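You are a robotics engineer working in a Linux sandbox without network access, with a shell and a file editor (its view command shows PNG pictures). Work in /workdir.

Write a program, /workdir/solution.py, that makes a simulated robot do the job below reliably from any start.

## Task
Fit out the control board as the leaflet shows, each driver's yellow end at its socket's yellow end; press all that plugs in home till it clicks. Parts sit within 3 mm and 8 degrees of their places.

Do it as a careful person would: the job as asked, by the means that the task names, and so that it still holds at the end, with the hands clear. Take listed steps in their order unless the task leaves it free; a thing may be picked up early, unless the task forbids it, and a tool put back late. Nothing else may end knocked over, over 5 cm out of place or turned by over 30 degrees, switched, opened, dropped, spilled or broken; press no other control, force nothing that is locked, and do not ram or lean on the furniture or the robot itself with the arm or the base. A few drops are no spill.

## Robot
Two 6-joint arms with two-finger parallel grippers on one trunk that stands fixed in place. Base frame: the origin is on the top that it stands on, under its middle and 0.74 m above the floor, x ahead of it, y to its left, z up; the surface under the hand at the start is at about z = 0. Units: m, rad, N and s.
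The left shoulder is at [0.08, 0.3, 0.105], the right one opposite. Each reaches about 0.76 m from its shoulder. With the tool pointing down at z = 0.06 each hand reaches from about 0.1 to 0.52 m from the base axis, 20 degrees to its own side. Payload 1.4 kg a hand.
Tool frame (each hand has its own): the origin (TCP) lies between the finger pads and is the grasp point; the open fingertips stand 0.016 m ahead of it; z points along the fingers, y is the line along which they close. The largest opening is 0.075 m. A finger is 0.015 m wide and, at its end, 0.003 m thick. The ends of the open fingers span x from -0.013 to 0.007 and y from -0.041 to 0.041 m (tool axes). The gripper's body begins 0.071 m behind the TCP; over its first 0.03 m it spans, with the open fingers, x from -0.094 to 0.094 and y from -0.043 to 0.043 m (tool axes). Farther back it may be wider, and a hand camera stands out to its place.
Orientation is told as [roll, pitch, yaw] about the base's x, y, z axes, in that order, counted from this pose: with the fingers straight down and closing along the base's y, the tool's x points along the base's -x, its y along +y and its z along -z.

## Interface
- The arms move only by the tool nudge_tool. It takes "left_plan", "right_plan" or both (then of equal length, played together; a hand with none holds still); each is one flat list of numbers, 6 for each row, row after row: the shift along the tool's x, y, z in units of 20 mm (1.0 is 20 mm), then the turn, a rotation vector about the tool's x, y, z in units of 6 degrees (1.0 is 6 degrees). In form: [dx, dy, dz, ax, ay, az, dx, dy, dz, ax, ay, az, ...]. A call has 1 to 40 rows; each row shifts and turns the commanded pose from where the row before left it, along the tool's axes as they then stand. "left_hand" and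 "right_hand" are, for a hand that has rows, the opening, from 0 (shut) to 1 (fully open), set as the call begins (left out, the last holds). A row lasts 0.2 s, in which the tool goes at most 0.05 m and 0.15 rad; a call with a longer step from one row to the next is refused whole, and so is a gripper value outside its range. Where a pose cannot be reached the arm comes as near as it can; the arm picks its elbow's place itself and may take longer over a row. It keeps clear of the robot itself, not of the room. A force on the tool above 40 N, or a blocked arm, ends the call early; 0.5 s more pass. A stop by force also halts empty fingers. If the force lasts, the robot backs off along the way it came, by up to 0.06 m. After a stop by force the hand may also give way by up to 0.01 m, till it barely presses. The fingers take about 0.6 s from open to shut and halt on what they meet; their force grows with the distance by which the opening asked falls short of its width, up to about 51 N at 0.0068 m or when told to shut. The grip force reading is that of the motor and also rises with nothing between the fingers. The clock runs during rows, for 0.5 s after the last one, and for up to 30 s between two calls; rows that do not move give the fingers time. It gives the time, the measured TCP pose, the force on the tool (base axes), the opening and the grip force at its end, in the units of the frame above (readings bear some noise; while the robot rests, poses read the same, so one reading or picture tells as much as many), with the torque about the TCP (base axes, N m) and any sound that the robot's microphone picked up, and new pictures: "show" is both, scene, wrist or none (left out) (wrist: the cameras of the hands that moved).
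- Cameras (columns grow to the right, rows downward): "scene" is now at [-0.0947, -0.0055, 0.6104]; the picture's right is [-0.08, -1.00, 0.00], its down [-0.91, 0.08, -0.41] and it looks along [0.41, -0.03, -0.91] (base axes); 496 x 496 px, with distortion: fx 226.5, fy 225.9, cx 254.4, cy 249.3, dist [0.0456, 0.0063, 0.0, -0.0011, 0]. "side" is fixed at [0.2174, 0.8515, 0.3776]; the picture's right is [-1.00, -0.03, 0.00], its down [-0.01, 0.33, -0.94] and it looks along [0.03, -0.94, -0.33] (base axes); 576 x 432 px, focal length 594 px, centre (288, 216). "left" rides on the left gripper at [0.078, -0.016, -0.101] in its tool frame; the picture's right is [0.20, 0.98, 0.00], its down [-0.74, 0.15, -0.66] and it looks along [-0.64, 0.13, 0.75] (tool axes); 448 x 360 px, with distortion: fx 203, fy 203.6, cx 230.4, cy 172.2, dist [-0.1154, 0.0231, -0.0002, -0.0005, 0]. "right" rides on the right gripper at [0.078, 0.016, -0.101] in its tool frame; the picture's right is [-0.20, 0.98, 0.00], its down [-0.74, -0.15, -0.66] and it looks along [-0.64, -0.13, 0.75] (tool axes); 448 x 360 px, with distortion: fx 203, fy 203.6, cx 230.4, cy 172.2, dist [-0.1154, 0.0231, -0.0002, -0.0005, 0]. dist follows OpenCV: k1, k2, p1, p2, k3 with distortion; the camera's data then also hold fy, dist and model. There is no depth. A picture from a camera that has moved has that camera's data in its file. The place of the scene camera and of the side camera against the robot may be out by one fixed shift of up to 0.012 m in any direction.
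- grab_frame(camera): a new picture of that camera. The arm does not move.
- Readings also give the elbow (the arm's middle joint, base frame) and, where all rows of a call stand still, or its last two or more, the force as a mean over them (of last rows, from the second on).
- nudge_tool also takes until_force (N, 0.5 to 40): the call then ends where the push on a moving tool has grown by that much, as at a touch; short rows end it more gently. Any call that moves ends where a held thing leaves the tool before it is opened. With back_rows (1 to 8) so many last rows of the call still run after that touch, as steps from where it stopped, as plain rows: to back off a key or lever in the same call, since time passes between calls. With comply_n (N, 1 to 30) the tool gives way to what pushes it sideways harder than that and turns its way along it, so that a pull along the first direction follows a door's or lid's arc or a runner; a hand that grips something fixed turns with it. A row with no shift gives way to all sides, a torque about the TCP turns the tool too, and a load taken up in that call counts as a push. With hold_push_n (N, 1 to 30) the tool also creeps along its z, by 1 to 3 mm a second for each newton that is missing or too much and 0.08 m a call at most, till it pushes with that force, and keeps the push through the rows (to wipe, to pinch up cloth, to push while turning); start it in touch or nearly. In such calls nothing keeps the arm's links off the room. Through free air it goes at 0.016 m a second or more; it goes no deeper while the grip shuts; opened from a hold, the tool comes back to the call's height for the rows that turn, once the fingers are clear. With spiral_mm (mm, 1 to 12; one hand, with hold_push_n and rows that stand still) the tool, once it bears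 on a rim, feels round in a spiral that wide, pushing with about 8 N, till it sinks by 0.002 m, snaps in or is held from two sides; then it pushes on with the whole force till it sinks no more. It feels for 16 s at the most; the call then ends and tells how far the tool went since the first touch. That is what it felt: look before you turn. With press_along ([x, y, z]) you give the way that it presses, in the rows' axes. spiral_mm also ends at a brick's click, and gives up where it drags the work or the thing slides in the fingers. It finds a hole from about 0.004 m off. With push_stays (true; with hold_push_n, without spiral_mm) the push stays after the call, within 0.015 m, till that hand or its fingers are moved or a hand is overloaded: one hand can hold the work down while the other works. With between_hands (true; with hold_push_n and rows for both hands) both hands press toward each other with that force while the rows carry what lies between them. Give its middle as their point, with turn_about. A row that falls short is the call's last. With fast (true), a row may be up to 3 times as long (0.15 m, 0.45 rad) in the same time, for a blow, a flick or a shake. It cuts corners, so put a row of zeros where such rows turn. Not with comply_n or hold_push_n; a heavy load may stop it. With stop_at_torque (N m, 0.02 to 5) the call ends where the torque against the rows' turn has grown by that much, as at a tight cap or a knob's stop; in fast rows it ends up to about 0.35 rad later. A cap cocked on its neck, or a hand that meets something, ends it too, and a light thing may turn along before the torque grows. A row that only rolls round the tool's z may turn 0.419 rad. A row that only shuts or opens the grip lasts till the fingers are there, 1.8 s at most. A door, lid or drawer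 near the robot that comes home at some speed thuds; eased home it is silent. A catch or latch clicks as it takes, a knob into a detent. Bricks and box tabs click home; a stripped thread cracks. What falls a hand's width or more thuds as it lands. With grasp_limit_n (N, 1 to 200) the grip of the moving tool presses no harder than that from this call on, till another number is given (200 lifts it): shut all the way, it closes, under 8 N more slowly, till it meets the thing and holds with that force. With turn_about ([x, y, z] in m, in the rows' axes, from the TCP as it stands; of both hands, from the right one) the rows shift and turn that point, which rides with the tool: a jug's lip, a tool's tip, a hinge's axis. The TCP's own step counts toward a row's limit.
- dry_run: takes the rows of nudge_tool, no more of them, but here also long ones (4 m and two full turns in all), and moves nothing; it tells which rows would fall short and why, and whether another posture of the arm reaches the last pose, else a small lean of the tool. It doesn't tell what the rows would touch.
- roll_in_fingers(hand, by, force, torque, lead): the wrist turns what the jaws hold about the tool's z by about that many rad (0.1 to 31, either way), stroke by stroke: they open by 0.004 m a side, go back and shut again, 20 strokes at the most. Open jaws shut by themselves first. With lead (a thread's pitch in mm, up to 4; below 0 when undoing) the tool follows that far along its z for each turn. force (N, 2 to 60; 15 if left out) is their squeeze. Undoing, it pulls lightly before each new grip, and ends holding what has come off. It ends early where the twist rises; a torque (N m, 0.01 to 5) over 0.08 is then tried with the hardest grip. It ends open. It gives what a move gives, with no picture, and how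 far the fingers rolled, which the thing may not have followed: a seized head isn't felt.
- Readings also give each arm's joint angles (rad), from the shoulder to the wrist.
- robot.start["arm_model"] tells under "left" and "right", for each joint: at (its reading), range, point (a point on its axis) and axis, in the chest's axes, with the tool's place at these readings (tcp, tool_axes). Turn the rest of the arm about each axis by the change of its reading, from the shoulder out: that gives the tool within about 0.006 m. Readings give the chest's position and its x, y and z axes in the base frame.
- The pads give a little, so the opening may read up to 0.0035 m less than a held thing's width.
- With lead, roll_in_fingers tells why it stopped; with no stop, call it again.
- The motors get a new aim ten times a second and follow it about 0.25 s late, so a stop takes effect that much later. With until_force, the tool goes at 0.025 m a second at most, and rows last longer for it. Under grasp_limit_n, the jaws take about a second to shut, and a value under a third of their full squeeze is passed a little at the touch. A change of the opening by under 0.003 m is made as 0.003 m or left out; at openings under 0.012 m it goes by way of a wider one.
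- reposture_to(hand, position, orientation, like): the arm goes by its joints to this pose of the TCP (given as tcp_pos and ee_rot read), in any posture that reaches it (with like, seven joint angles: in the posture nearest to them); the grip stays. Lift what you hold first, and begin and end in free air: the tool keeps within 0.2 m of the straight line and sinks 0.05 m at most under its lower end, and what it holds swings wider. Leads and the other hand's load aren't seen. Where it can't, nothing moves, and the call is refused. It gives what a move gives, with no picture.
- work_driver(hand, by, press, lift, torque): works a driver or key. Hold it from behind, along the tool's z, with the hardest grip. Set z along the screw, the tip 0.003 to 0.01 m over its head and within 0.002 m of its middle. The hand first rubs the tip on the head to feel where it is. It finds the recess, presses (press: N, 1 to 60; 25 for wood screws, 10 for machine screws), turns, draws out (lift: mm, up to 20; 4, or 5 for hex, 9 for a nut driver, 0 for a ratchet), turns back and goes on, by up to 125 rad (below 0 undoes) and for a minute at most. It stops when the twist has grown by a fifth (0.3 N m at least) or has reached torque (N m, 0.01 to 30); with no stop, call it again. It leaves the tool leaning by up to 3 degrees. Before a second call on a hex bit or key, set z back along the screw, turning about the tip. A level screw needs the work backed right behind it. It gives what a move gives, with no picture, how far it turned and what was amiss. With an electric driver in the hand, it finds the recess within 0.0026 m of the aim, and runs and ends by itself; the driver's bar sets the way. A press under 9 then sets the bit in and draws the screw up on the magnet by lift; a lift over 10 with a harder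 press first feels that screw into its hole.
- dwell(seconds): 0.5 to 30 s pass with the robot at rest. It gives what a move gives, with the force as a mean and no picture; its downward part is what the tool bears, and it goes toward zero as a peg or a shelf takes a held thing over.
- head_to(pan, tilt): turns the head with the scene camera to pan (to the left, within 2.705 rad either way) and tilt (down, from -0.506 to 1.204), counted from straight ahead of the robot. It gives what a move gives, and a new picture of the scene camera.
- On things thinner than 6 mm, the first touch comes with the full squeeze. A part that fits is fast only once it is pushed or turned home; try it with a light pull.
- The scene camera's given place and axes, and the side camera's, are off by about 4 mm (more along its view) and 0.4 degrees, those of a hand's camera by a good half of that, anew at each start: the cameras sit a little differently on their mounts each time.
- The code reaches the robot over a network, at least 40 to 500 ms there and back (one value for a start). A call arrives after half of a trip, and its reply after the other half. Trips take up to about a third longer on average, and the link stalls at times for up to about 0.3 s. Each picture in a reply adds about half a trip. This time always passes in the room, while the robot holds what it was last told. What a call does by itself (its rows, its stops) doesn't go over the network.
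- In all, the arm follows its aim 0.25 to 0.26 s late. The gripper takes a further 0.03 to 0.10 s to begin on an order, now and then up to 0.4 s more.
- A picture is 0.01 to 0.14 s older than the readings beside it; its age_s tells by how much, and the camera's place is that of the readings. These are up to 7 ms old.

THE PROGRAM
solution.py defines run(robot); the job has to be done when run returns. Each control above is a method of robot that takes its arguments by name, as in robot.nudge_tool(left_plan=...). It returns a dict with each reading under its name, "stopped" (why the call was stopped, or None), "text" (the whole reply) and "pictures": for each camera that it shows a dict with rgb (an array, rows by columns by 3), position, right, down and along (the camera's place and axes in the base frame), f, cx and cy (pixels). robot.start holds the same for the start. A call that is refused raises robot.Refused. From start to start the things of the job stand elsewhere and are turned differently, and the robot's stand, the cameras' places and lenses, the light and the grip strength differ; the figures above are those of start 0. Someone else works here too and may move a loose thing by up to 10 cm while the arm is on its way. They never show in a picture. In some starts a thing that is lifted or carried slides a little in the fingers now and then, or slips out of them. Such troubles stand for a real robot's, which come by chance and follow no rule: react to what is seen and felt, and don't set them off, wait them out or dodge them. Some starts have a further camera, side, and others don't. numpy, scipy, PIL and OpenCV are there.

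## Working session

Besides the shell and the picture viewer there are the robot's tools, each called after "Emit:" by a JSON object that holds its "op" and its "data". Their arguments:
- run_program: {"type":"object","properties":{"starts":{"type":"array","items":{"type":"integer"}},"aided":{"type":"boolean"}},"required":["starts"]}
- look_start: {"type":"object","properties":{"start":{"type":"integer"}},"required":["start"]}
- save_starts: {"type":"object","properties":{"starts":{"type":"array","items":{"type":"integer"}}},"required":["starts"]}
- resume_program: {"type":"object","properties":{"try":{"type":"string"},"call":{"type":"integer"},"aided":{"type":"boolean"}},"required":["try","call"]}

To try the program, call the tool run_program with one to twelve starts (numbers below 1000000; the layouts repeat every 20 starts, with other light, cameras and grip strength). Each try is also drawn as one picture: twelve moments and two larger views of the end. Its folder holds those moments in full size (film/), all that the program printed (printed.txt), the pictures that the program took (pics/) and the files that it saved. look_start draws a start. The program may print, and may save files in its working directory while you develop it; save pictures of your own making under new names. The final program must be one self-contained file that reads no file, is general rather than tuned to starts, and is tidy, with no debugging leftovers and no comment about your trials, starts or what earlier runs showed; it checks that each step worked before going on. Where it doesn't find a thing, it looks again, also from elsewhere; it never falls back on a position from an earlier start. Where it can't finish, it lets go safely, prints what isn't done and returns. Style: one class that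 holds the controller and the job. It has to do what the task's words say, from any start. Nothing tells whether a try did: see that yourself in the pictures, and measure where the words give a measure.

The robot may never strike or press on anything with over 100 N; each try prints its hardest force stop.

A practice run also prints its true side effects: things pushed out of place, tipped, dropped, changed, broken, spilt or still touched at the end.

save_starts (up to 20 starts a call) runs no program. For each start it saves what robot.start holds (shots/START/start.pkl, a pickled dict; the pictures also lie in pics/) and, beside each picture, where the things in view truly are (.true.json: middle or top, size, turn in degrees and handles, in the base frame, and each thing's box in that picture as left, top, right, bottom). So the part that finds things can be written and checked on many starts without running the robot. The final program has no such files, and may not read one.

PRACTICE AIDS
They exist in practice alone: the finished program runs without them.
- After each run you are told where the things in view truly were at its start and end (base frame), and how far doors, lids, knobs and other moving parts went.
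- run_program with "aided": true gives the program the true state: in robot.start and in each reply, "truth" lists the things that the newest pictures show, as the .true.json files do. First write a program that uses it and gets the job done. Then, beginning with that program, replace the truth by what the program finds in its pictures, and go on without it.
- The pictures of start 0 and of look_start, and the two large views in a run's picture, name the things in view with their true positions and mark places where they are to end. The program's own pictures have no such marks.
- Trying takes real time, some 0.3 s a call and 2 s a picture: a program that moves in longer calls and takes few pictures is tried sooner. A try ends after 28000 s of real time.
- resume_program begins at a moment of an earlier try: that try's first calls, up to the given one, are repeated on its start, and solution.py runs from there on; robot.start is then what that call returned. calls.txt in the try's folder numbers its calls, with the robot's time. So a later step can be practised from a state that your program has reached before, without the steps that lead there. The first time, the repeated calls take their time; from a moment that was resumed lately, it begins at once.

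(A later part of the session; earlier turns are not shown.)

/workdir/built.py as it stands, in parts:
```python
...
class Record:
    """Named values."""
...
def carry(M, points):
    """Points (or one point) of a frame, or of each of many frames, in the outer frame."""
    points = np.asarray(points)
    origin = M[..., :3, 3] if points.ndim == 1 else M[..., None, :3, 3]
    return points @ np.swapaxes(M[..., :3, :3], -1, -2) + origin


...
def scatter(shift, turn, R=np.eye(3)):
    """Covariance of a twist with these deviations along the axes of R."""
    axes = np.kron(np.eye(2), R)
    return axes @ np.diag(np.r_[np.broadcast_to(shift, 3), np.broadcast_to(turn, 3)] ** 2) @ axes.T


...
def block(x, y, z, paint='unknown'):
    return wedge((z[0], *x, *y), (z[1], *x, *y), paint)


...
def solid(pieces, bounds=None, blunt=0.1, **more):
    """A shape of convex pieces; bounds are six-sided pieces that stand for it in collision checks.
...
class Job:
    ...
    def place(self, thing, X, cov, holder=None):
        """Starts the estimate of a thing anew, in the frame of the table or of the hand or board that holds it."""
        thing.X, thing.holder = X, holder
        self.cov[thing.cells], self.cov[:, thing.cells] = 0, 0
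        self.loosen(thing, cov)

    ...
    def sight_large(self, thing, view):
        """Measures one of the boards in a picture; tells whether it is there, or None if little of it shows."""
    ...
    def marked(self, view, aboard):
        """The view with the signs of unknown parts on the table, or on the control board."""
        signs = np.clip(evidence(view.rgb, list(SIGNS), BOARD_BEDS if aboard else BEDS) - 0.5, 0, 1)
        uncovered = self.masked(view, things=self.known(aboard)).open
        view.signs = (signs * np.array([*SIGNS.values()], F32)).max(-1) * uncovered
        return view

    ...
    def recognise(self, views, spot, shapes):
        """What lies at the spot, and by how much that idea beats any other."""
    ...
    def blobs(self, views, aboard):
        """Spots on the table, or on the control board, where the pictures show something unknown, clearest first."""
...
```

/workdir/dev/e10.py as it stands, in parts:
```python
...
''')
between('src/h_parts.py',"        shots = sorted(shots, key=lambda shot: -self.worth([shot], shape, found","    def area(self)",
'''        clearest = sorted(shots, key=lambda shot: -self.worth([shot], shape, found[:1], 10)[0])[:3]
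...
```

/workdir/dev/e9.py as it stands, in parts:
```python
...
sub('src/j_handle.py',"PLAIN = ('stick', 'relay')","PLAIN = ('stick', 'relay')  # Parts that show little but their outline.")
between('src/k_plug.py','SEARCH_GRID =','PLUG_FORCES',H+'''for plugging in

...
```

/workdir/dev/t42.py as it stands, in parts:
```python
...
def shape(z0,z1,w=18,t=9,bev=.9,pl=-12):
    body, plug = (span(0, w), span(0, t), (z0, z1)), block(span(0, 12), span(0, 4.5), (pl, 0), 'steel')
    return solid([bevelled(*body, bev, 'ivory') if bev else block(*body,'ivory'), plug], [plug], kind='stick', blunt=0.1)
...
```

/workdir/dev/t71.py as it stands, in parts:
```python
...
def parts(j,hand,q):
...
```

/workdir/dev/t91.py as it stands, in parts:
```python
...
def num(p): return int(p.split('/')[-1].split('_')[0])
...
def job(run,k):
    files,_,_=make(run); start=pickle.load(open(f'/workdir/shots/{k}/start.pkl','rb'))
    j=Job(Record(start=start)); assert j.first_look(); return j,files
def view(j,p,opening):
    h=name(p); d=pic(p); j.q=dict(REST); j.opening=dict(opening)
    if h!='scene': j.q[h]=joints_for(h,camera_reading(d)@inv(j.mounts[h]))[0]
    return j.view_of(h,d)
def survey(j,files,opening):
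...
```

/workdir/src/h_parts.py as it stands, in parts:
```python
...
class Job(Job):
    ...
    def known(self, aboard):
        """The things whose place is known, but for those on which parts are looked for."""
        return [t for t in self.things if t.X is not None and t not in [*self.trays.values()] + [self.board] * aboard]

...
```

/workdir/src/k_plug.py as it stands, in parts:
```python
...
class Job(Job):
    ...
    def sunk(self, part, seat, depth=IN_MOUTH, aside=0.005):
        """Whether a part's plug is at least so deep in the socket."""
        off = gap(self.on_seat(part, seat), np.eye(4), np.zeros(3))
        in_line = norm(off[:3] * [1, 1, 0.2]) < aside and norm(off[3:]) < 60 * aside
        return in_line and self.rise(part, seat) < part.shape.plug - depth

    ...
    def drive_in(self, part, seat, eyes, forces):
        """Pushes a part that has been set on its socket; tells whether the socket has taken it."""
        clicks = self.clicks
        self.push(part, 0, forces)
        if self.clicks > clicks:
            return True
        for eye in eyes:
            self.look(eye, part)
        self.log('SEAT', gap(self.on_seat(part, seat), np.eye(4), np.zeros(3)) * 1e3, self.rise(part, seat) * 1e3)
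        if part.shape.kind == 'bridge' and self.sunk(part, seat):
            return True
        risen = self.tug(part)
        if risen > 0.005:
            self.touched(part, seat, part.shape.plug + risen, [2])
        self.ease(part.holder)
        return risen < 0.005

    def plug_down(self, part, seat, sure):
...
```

View /workdir/v/a.png

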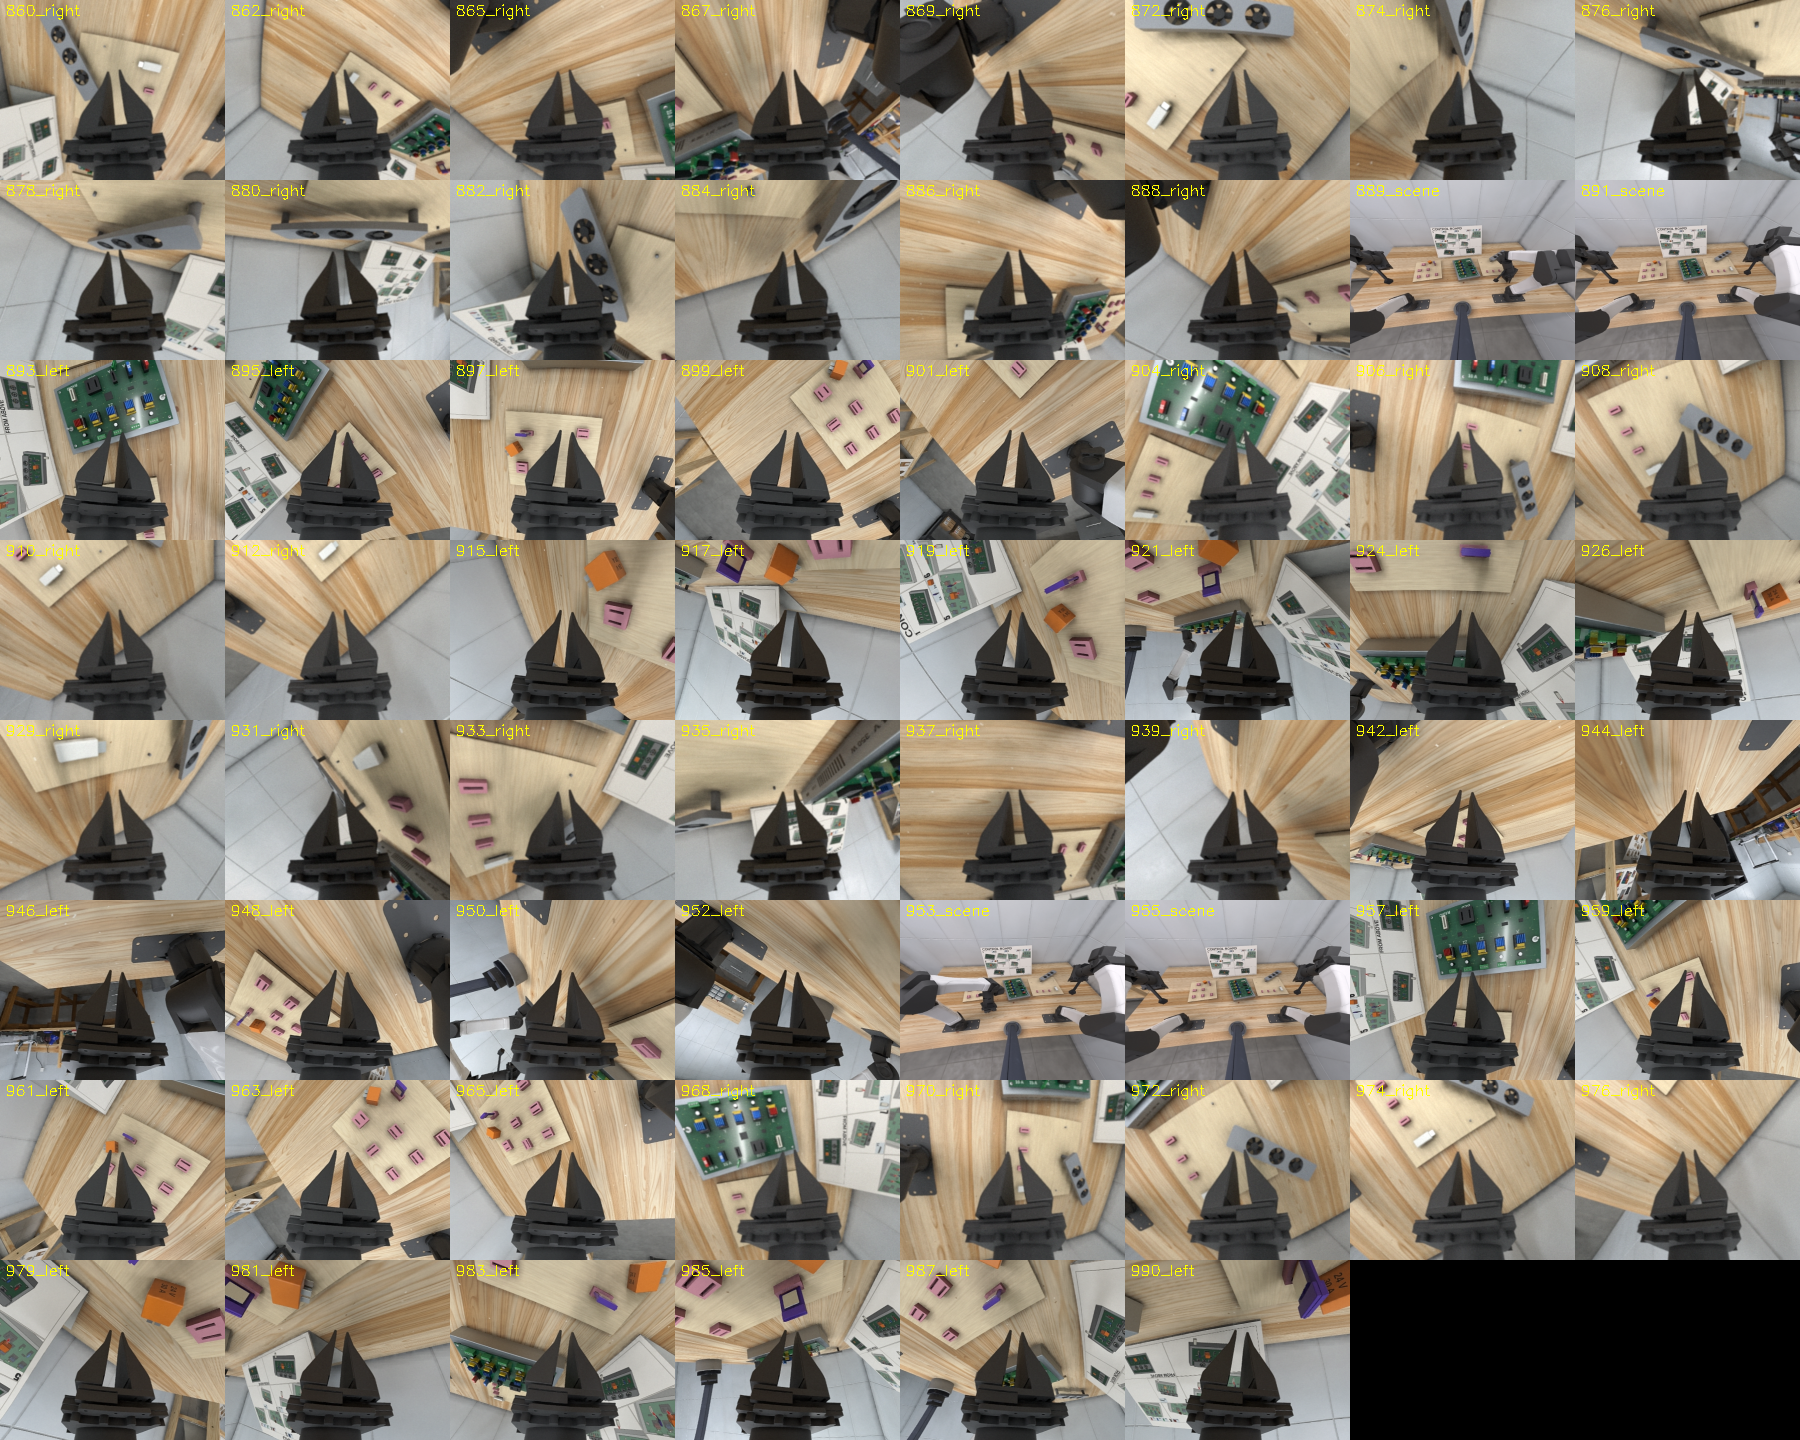

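```bash
cd /workdir; grep -n "terminal" src/*.py | cut -c1-200; grep -n "def others" -A12 src/e_filter.py; grep -n "def where" -A10 src/e_filter.py; grep -n "^def box" -A8 src/b_shapes.py; grep -n "^def shape_of\|^def solid\|^class\|^def " src/b_shapes.py; grep -n "CARD_HOLDER\|^TABLE\|^STAND" src/c_models.py; ls shots | tr '\n' ' '
```

```text
src/b_shapes.py:10:    cream=(205, 195, 170), terminal=(65, 135, 80), pink=(195, 118, 122), grey=(130, 120, 110),
src/c_models.py:61:    """The control board: x runs toward the extruder socket, y toward the terminals."""
src/c_models.py:74:                    block(span(x, 18), span(65.5, 9), (40, 51.1), 'terminal')]
src/g_survey.py:10:BOARD_BEDS = BEDS + [PAINT[name] for name in ('pcb', 'terminal', 'black', 'case', 'yellow', 'cream', 'steel')]
187:    def others(self, view, thing=None, things=None):
188-        """What may hide a thing in a picture, in the camera's frame."""
189-        shapes = [(t.shape, shifted(self.where(t), -0.003 * Z_AXIS * (t in self.trays.values())))
190-                  for t in (self.things if things is None else things) if t is not thing and t.X is not None]
191-        shapes += self.arm_shapes('left', view) + self.arm_shapes('right', view)
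192-        into = inv(self.camera(view))
193-        return [(shape, into @ X) for shape, X in shapes]
194-
195-    def sight_fingers(self, view):
196-        """Learns how the camera sits on its hand from the fingers in its picture."""
197-        hand = view.name
198-        fingers = Record(shape=hand_shape(hand, self.opening[hand]), X=np.eye(4), holder=hand, cells=np.arange(0))
199-        belief = self.belief(fingers, view)
109:    def where(self, thing, state=None):
110-        """A thing's pose in the base frame."""
111-        X = thing.X
112-        if state is not None and len(thing.cells):
113-            X = twist(state[..., thing.cells], carry(X, thing.shape.middle)) @ X
114-        if thing.holder is None:
115-            return X
116-        return (self.tool(thing.holder, state) if thing.holder in HANDS else self.where(self.board, state)) @ X
117-
118-    def middle(self, thing):
119-        return carry(self.where(thing), thing.shape.middle)
15:def span(centre, size):
19:def piece(verts, normals, sides, paint):
24:def wedge(low, high, paint='unknown'):
31:def block(x, y, z, paint='unknown'):
35:def bevelled(x, y, z, bevel, paint):
42:def rod(x, y, radius, z, paint, faces=10):
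50:def solid(pieces, bounds=None, blunt=0.1, **more):
79:def walls_of(shape, X):
84:def joined(walls):
88:def clearance(walls, points, radii=0, beyond=0.03):
100:def skin(corners, step):
41:STAND = solid([block((-120, 65), (-50, 50), (0, 700)), block((-120, 55), (-300, 300), (0, 125))]
44:TABLE = solid([block((-300, 1200), (-1200, 1200), (-300, 0))])
181:CARD_HOLDER = solid([block(span(0, 12), span(0, 29), (-10, 0), 'pink')])
0 1 10 11 12 13 14 140 144 145 146 15 150 151 152 153 155 157 158 159 16 17 18 19 2 3 4 5 6 7 8 9 
```

Emit:
{"op": "save_starts", "data": {"starts": [161]}}

```text
shots/161: start.pkl, pics/000_scene.true.json, pics/000_right.true.json, pics/000_left.true.json, pics/000_side.true.json
```

```bash
cd /workdir; sed -n 58,84p src/c_models.py; cat dev/sub.py; cd dev; cat > t92.py <<'E'
"""Green fuse on the board, offline."""
from t91 import *
j,files=job('034_start161',161)
op=dict(left=.013,right=.013)
seats={s.name:s for s in j.steps}
free=list(j.parts)
for s in j.steps[:7]:
    p=next(p for p in free if p.shape is s.shape); free.remove(p); j.place(p,s.seat,scatter(0.0003,0.01),'board'); s.part=p
out=[]
for lo,hi in ((841,862),(891,912),(955,976)):
    views=survey(j,[p for p in files if lo<=num(p)<=hi],op)
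    print(lo,[np.round(s*1e3) for s in j.blobs(views,True)][:8],flush=True)
    for v in views:
        if v.name!='scene' and len(out)<12 and v.signs.max()>0 and (v is views[1] or v is views[6]): out.append(np.hstack([v.rgb.clip(0,255)[...,::-1],np.dstack([v.signs*255]*3)]))
vs=[]
for p in files:
    if num(p) in (834,837,839):
        v=view(j,p,op); j.sight_large(j.board,v); j.marked(v,True); vs.append(v); out.append(np.hstack([v.rgb.clip(0,255)[...,::-1],np.dstack([v.signs*255]*3)]))
while len(out)%2: out.append(0*out[0])
cv2.imwrite('/workdir/v/a.png',np.vstack([np.hstack(out[k:k+2]) for k in range(0,len(out),2)]))
for sub in (vs[:2],vs[1:],vs):
    idea=j.recognise(sub,np.array([0.346,-0.118,0.053]),[p.shape for p in j.parts[:-1] if p.X is None]); print(idea.shape.kind,idea.shape.colour,idea.value,idea.lead,carry(idea.X,idea.shape.middle),idea.X[2,:3])
E
python3 - <<'E'
from sub import *
sub('g_survey.py',"('pcb', 'terminal', 'black', 'case', 'yellow', 'cream', 'steel')","('pcb', 'black', 'case', 'yellow', 'cream', 'steel')") if False else None
E
```

```text
def board_shape():
    """The control board: x runs toward the extruder socket, y toward the terminals."""
    body = [block((-125, 125), (-85, 85), (0, 34), 'case'), block((-112.3, 112.3), (-72.2, 72.2), (38.4, 40), 'pcb'),
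            block(span(22, 30.3), span(-43, 30.3), (40, 51.1), 'black'),
            block(span(72, 9.3), span(-43, 28.3), (40, 49.1), 'cream')]
    details = [slot(72, -43, 2.7, 22.2, 49.1), block(span(90, 13.35), (-85.02, -84), span(18, 5.5), 'slot')]
    details += [block(span(5.5 * k - 20, 2.8), (-85.02, -84), span(16, 17.1), 'slot') for k in range(12)]
    marks = [(10, -33, 51), (34, -33, 51), (72, -39, 49), (90, -85, 18), (-20, -85, 16), (40, -85, 16)]
    bounds = [block((-82, 82), (46, 70), (40, 51.1))]
    for x in DRIVER_SOCKETS:
        body += [block(span(x, 19.5), span(26, 27.4), (40, 49), 'black')]
        details += [slot(x - 6.35, 26, 2.9, 21.6, 49), slot(x + 6.35, 26, 2.9, 21.6, 49),
                    block(span(x, 19.54), span(38.2, 3.04), (40, 49.1), 'yellow'),
                    rod(x, 50, 3.55, (40, 49.2), 'black'), rod(x, 50, 3.55, (49.2, 49.5), 'white'),
                    block(span(x, 18), span(65.5, 9), (40, 51.1), 'terminal')]
        marks += [(x, 42, 49), (x, 12, 49), (x, 65, 51)]
    for x in FUSE_HOLDERS:
        body += [block(span(x, 9.3), span(-43, 23.3), (40, 50.1), 'black')]
        details += [slot(x, -43, 2.9, 16.8, 50.1)]
        marks += [(x, -38, 50)]
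    for x, width, length in ((-80, 7.8, 5.8), (-50, 11.8, 5.8), (-2, 15.8, 15.8), (44, 9.9, 7.9), (82, 14, 6)):
        details += [block(span(x, width), span(-13 if x == -80 else -12, length), (40, 41.7), 'black')]
        marks += [(x, -12, 42)]
    for s in (-1, 1):
        details += [block(span(s * 105, 10), (-70, 70), (-2.9, 0))]
def sub(path,a,b,n=1):
    path='/workdir/'+path; s=open(path).read(); assert a in s,(path,a); open(path,'w').write(s.replace(a,b,n))
def between(path,a,b,new):
    path='/workdir/'+path; s=open(path).read(); i=s.index(a); k=s.index(b,i) if b else len(s); open(path,'w').write(s[:i]+new+s[k:])
```

```bash
cd /workdir/dev; cp -r ../src ../src_034; python3 - <<'E'
from sub import *
sub('src/g_survey.py',"('pcb', 'terminal', 'black', 'case', 'yellow', 'cream', 'steel')]","""('pcb', 'black', 'case', 'yellow', 'cream', 'steel')]
TERMINALS = Record(shape=solid([block((-85, 85), (58, 73), (40, 54))]), X=np.eye(4), holder='board')  # Fuse green.""")
sub('src/h_parts.py',"""        return [t for t in self.things if t.X is not None and t not in [*self.trays.values()] + [self.board] * aboard]""",
"""        searched = [*self.trays.values()] + [self.board] * aboard
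        return [t for t in self.things + [TERMINALS] * aboard if t.X is not None and t not in searched]""")
sub('src/k_plug.py',"""        return risen < 0.005
""","""        return risen < 0.005 and self.sunk(part, seat)
""")
E
python3 build.py; time python3 t92.py
```

```text
2555 lines; 0 over 120
841 [array([ 351., -118.,   47.]), array([336.,   5.,  70.])]
891 [array([ 345., -121.,   57.]), array([402.,  17.,  70.]), array([294., -22.,  70.])]
955 [array([ 345., -124.,   47.]), array([393.,  14.,  70.]), array([336.,   5.,  70.])]
fuse green 145.83229536050177 31.76255857491371 [ 0.35 -0.12  0.06] [ 0.    0.01 -1.  ]
fuse green 257.41199175525 50.38188231844029 [ 0.35 -0.12  0.04] [-0.09 -0.1   0.99]
fuse green 425.1283463745822 104.00631825197479 [ 0.35 -0.12  0.05] [-0.01 -0.01 -1.  ][ WARN:0@28.827] global loadsave.cpp:1063 imwrite_ Unsupported depth image for selected encoder is fallbacked to CV_8U.

real	0m37.282s
user	0m35.928s
sys	0m0.247s
```

View /workdir/v/a.png

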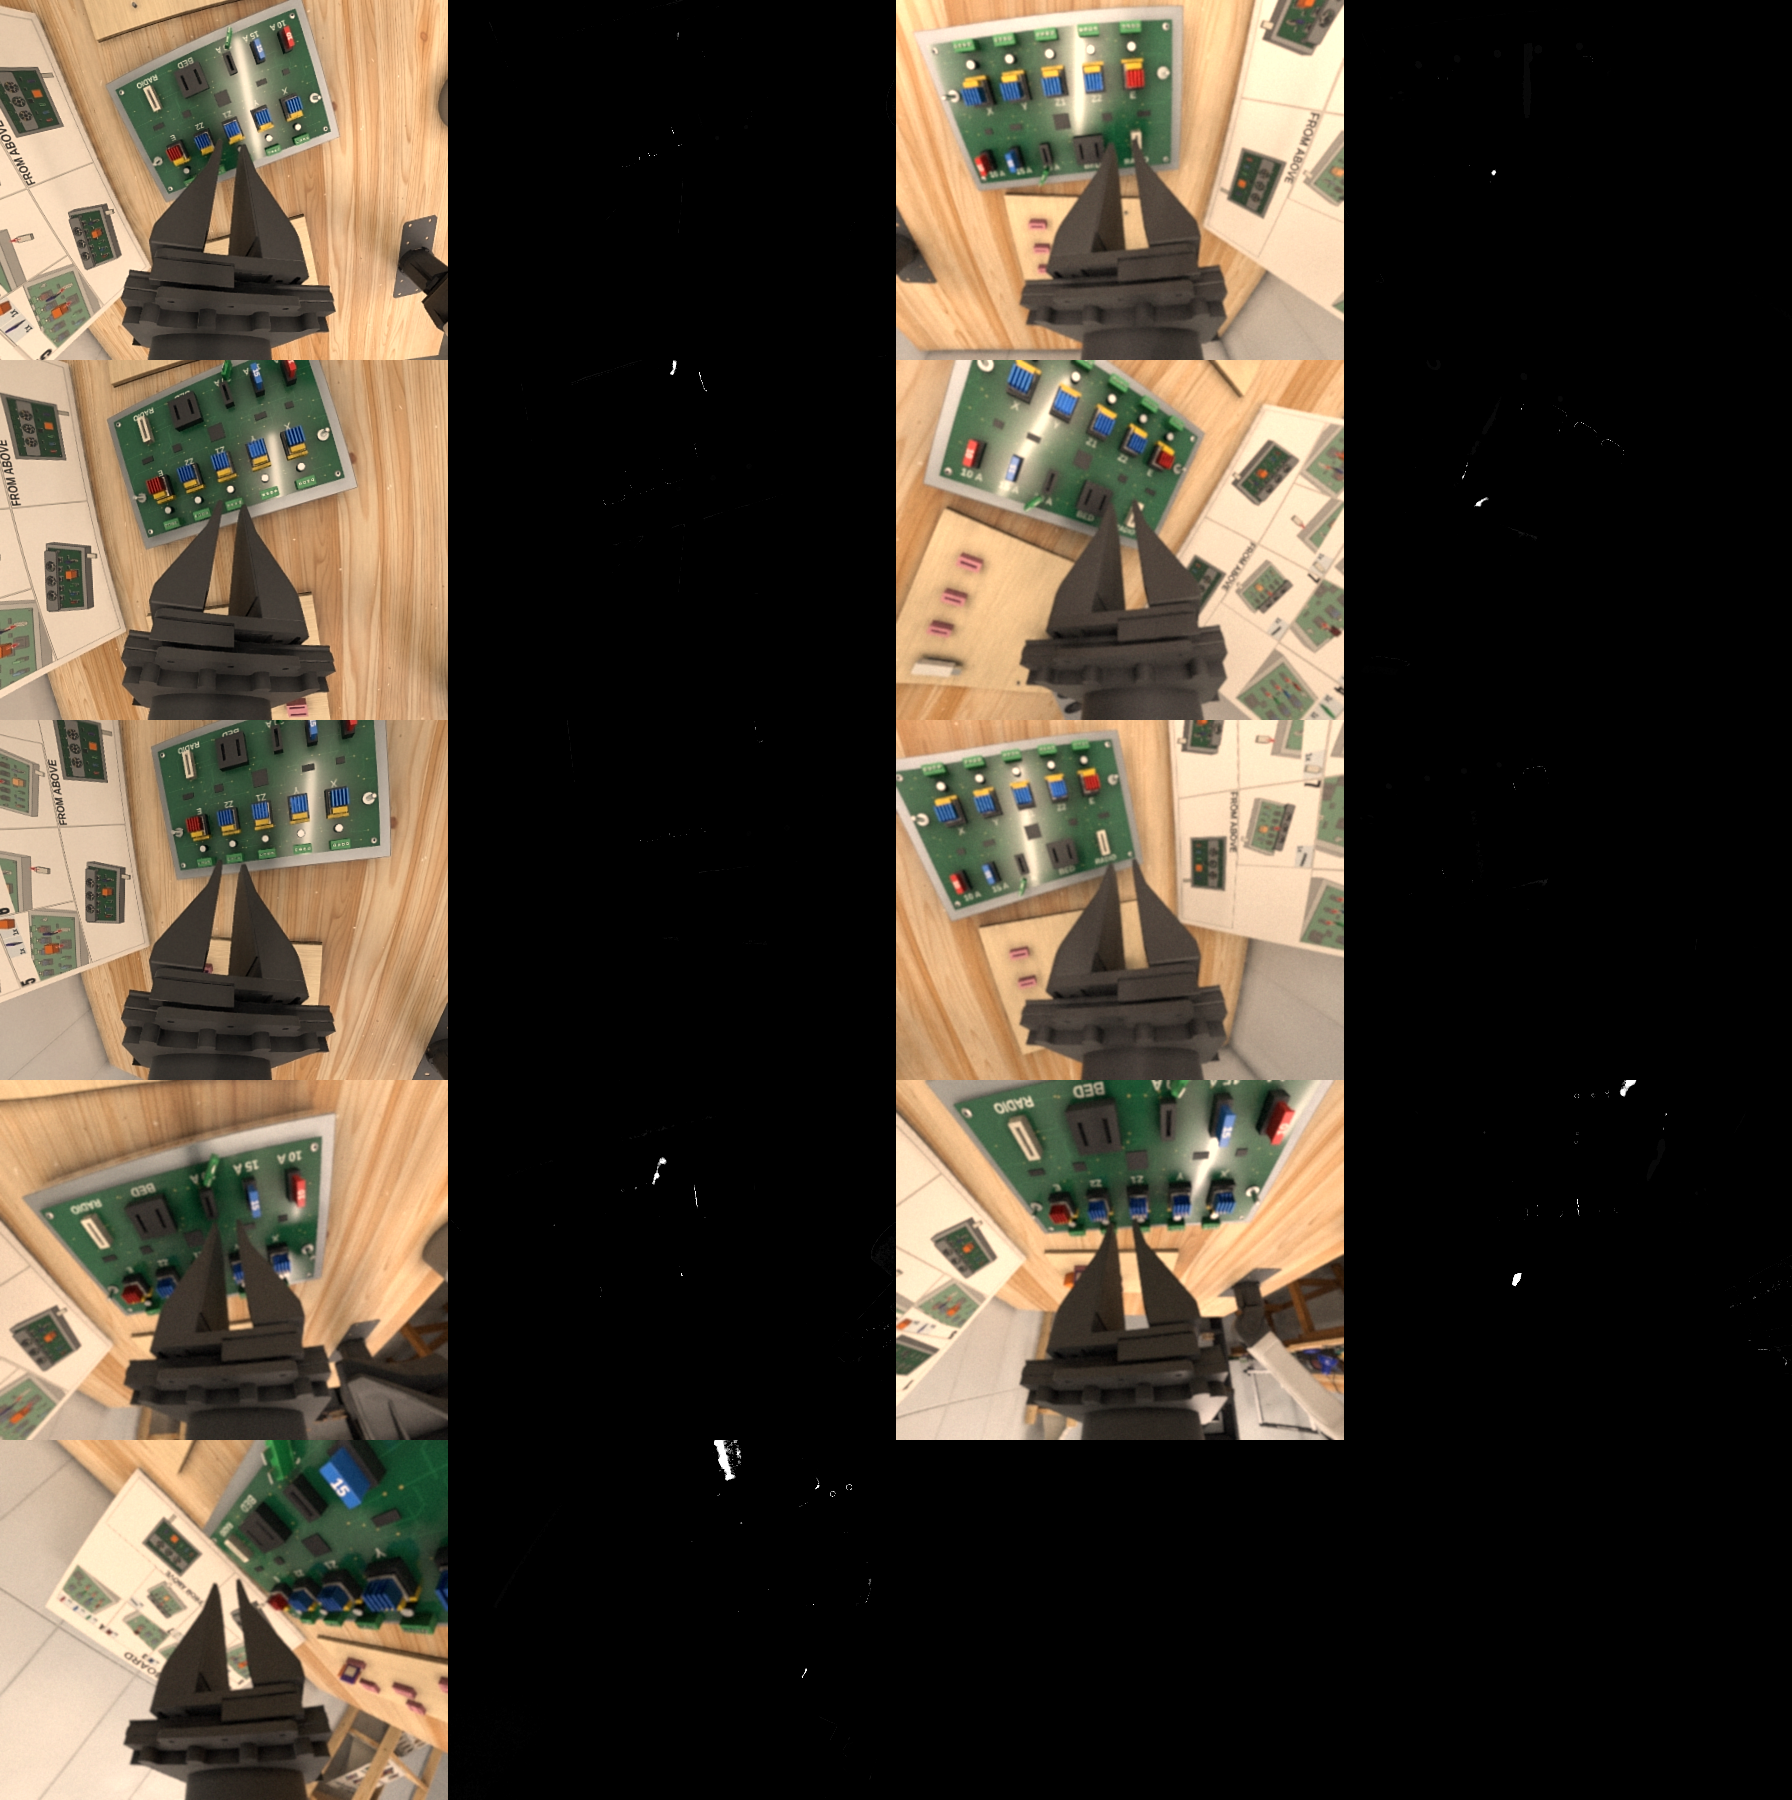

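```bash
cd /workdir/dev; python3 build.py; cp ../built.py ../solution.py; diff solution_034.py ../solution.py; grep -n -i "self.log\|shown(\|trial\|start [0-9]\|debug\|imwrite\|pickle\|truth" ../solution.py | head; python3 -m pyflakes ../solution.py 2>&1 | head -5; (FROM=10 timeout 200 python3 dry.py 1 2>&1 | tail -8)
```

```text
2555 lines; 0 over 120
972c972,973
< BOARD_BEDS = BEDS + [PAINT[name] for name in ('pcb', 'terminal', 'black', 'case', 'yellow', 'cream', 'steel')]
---
> BOARD_BEDS = BEDS + [PAINT[name] for name in ('pcb', 'black', 'case', 'yellow', 'cream', 'steel')]
> TERMINALS = Record(shape=solid([block((-85, 85), (58, 73), (40, 54))]), X=np.eye(4), holder='board')  # Fuse green.
1615c1616,1617
<         return [t for t in self.things if t.X is not None and t not in [*self.trays.values()] + [self.board] * aboard]
---
>         searched = [*self.trays.values()] + [self.board] * aboard
>         return [t for t in self.things + [TERMINALS] * aboard if t.X is not None and t not in searched]
2383c2385
<         return risen < 0.005
---
>         return risen < 0.005 and self.sunk(part, seat)
python3.13: No module named pyflakes
1 undone [] sim 121 cpu 3 |memo R R |fan R R
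```

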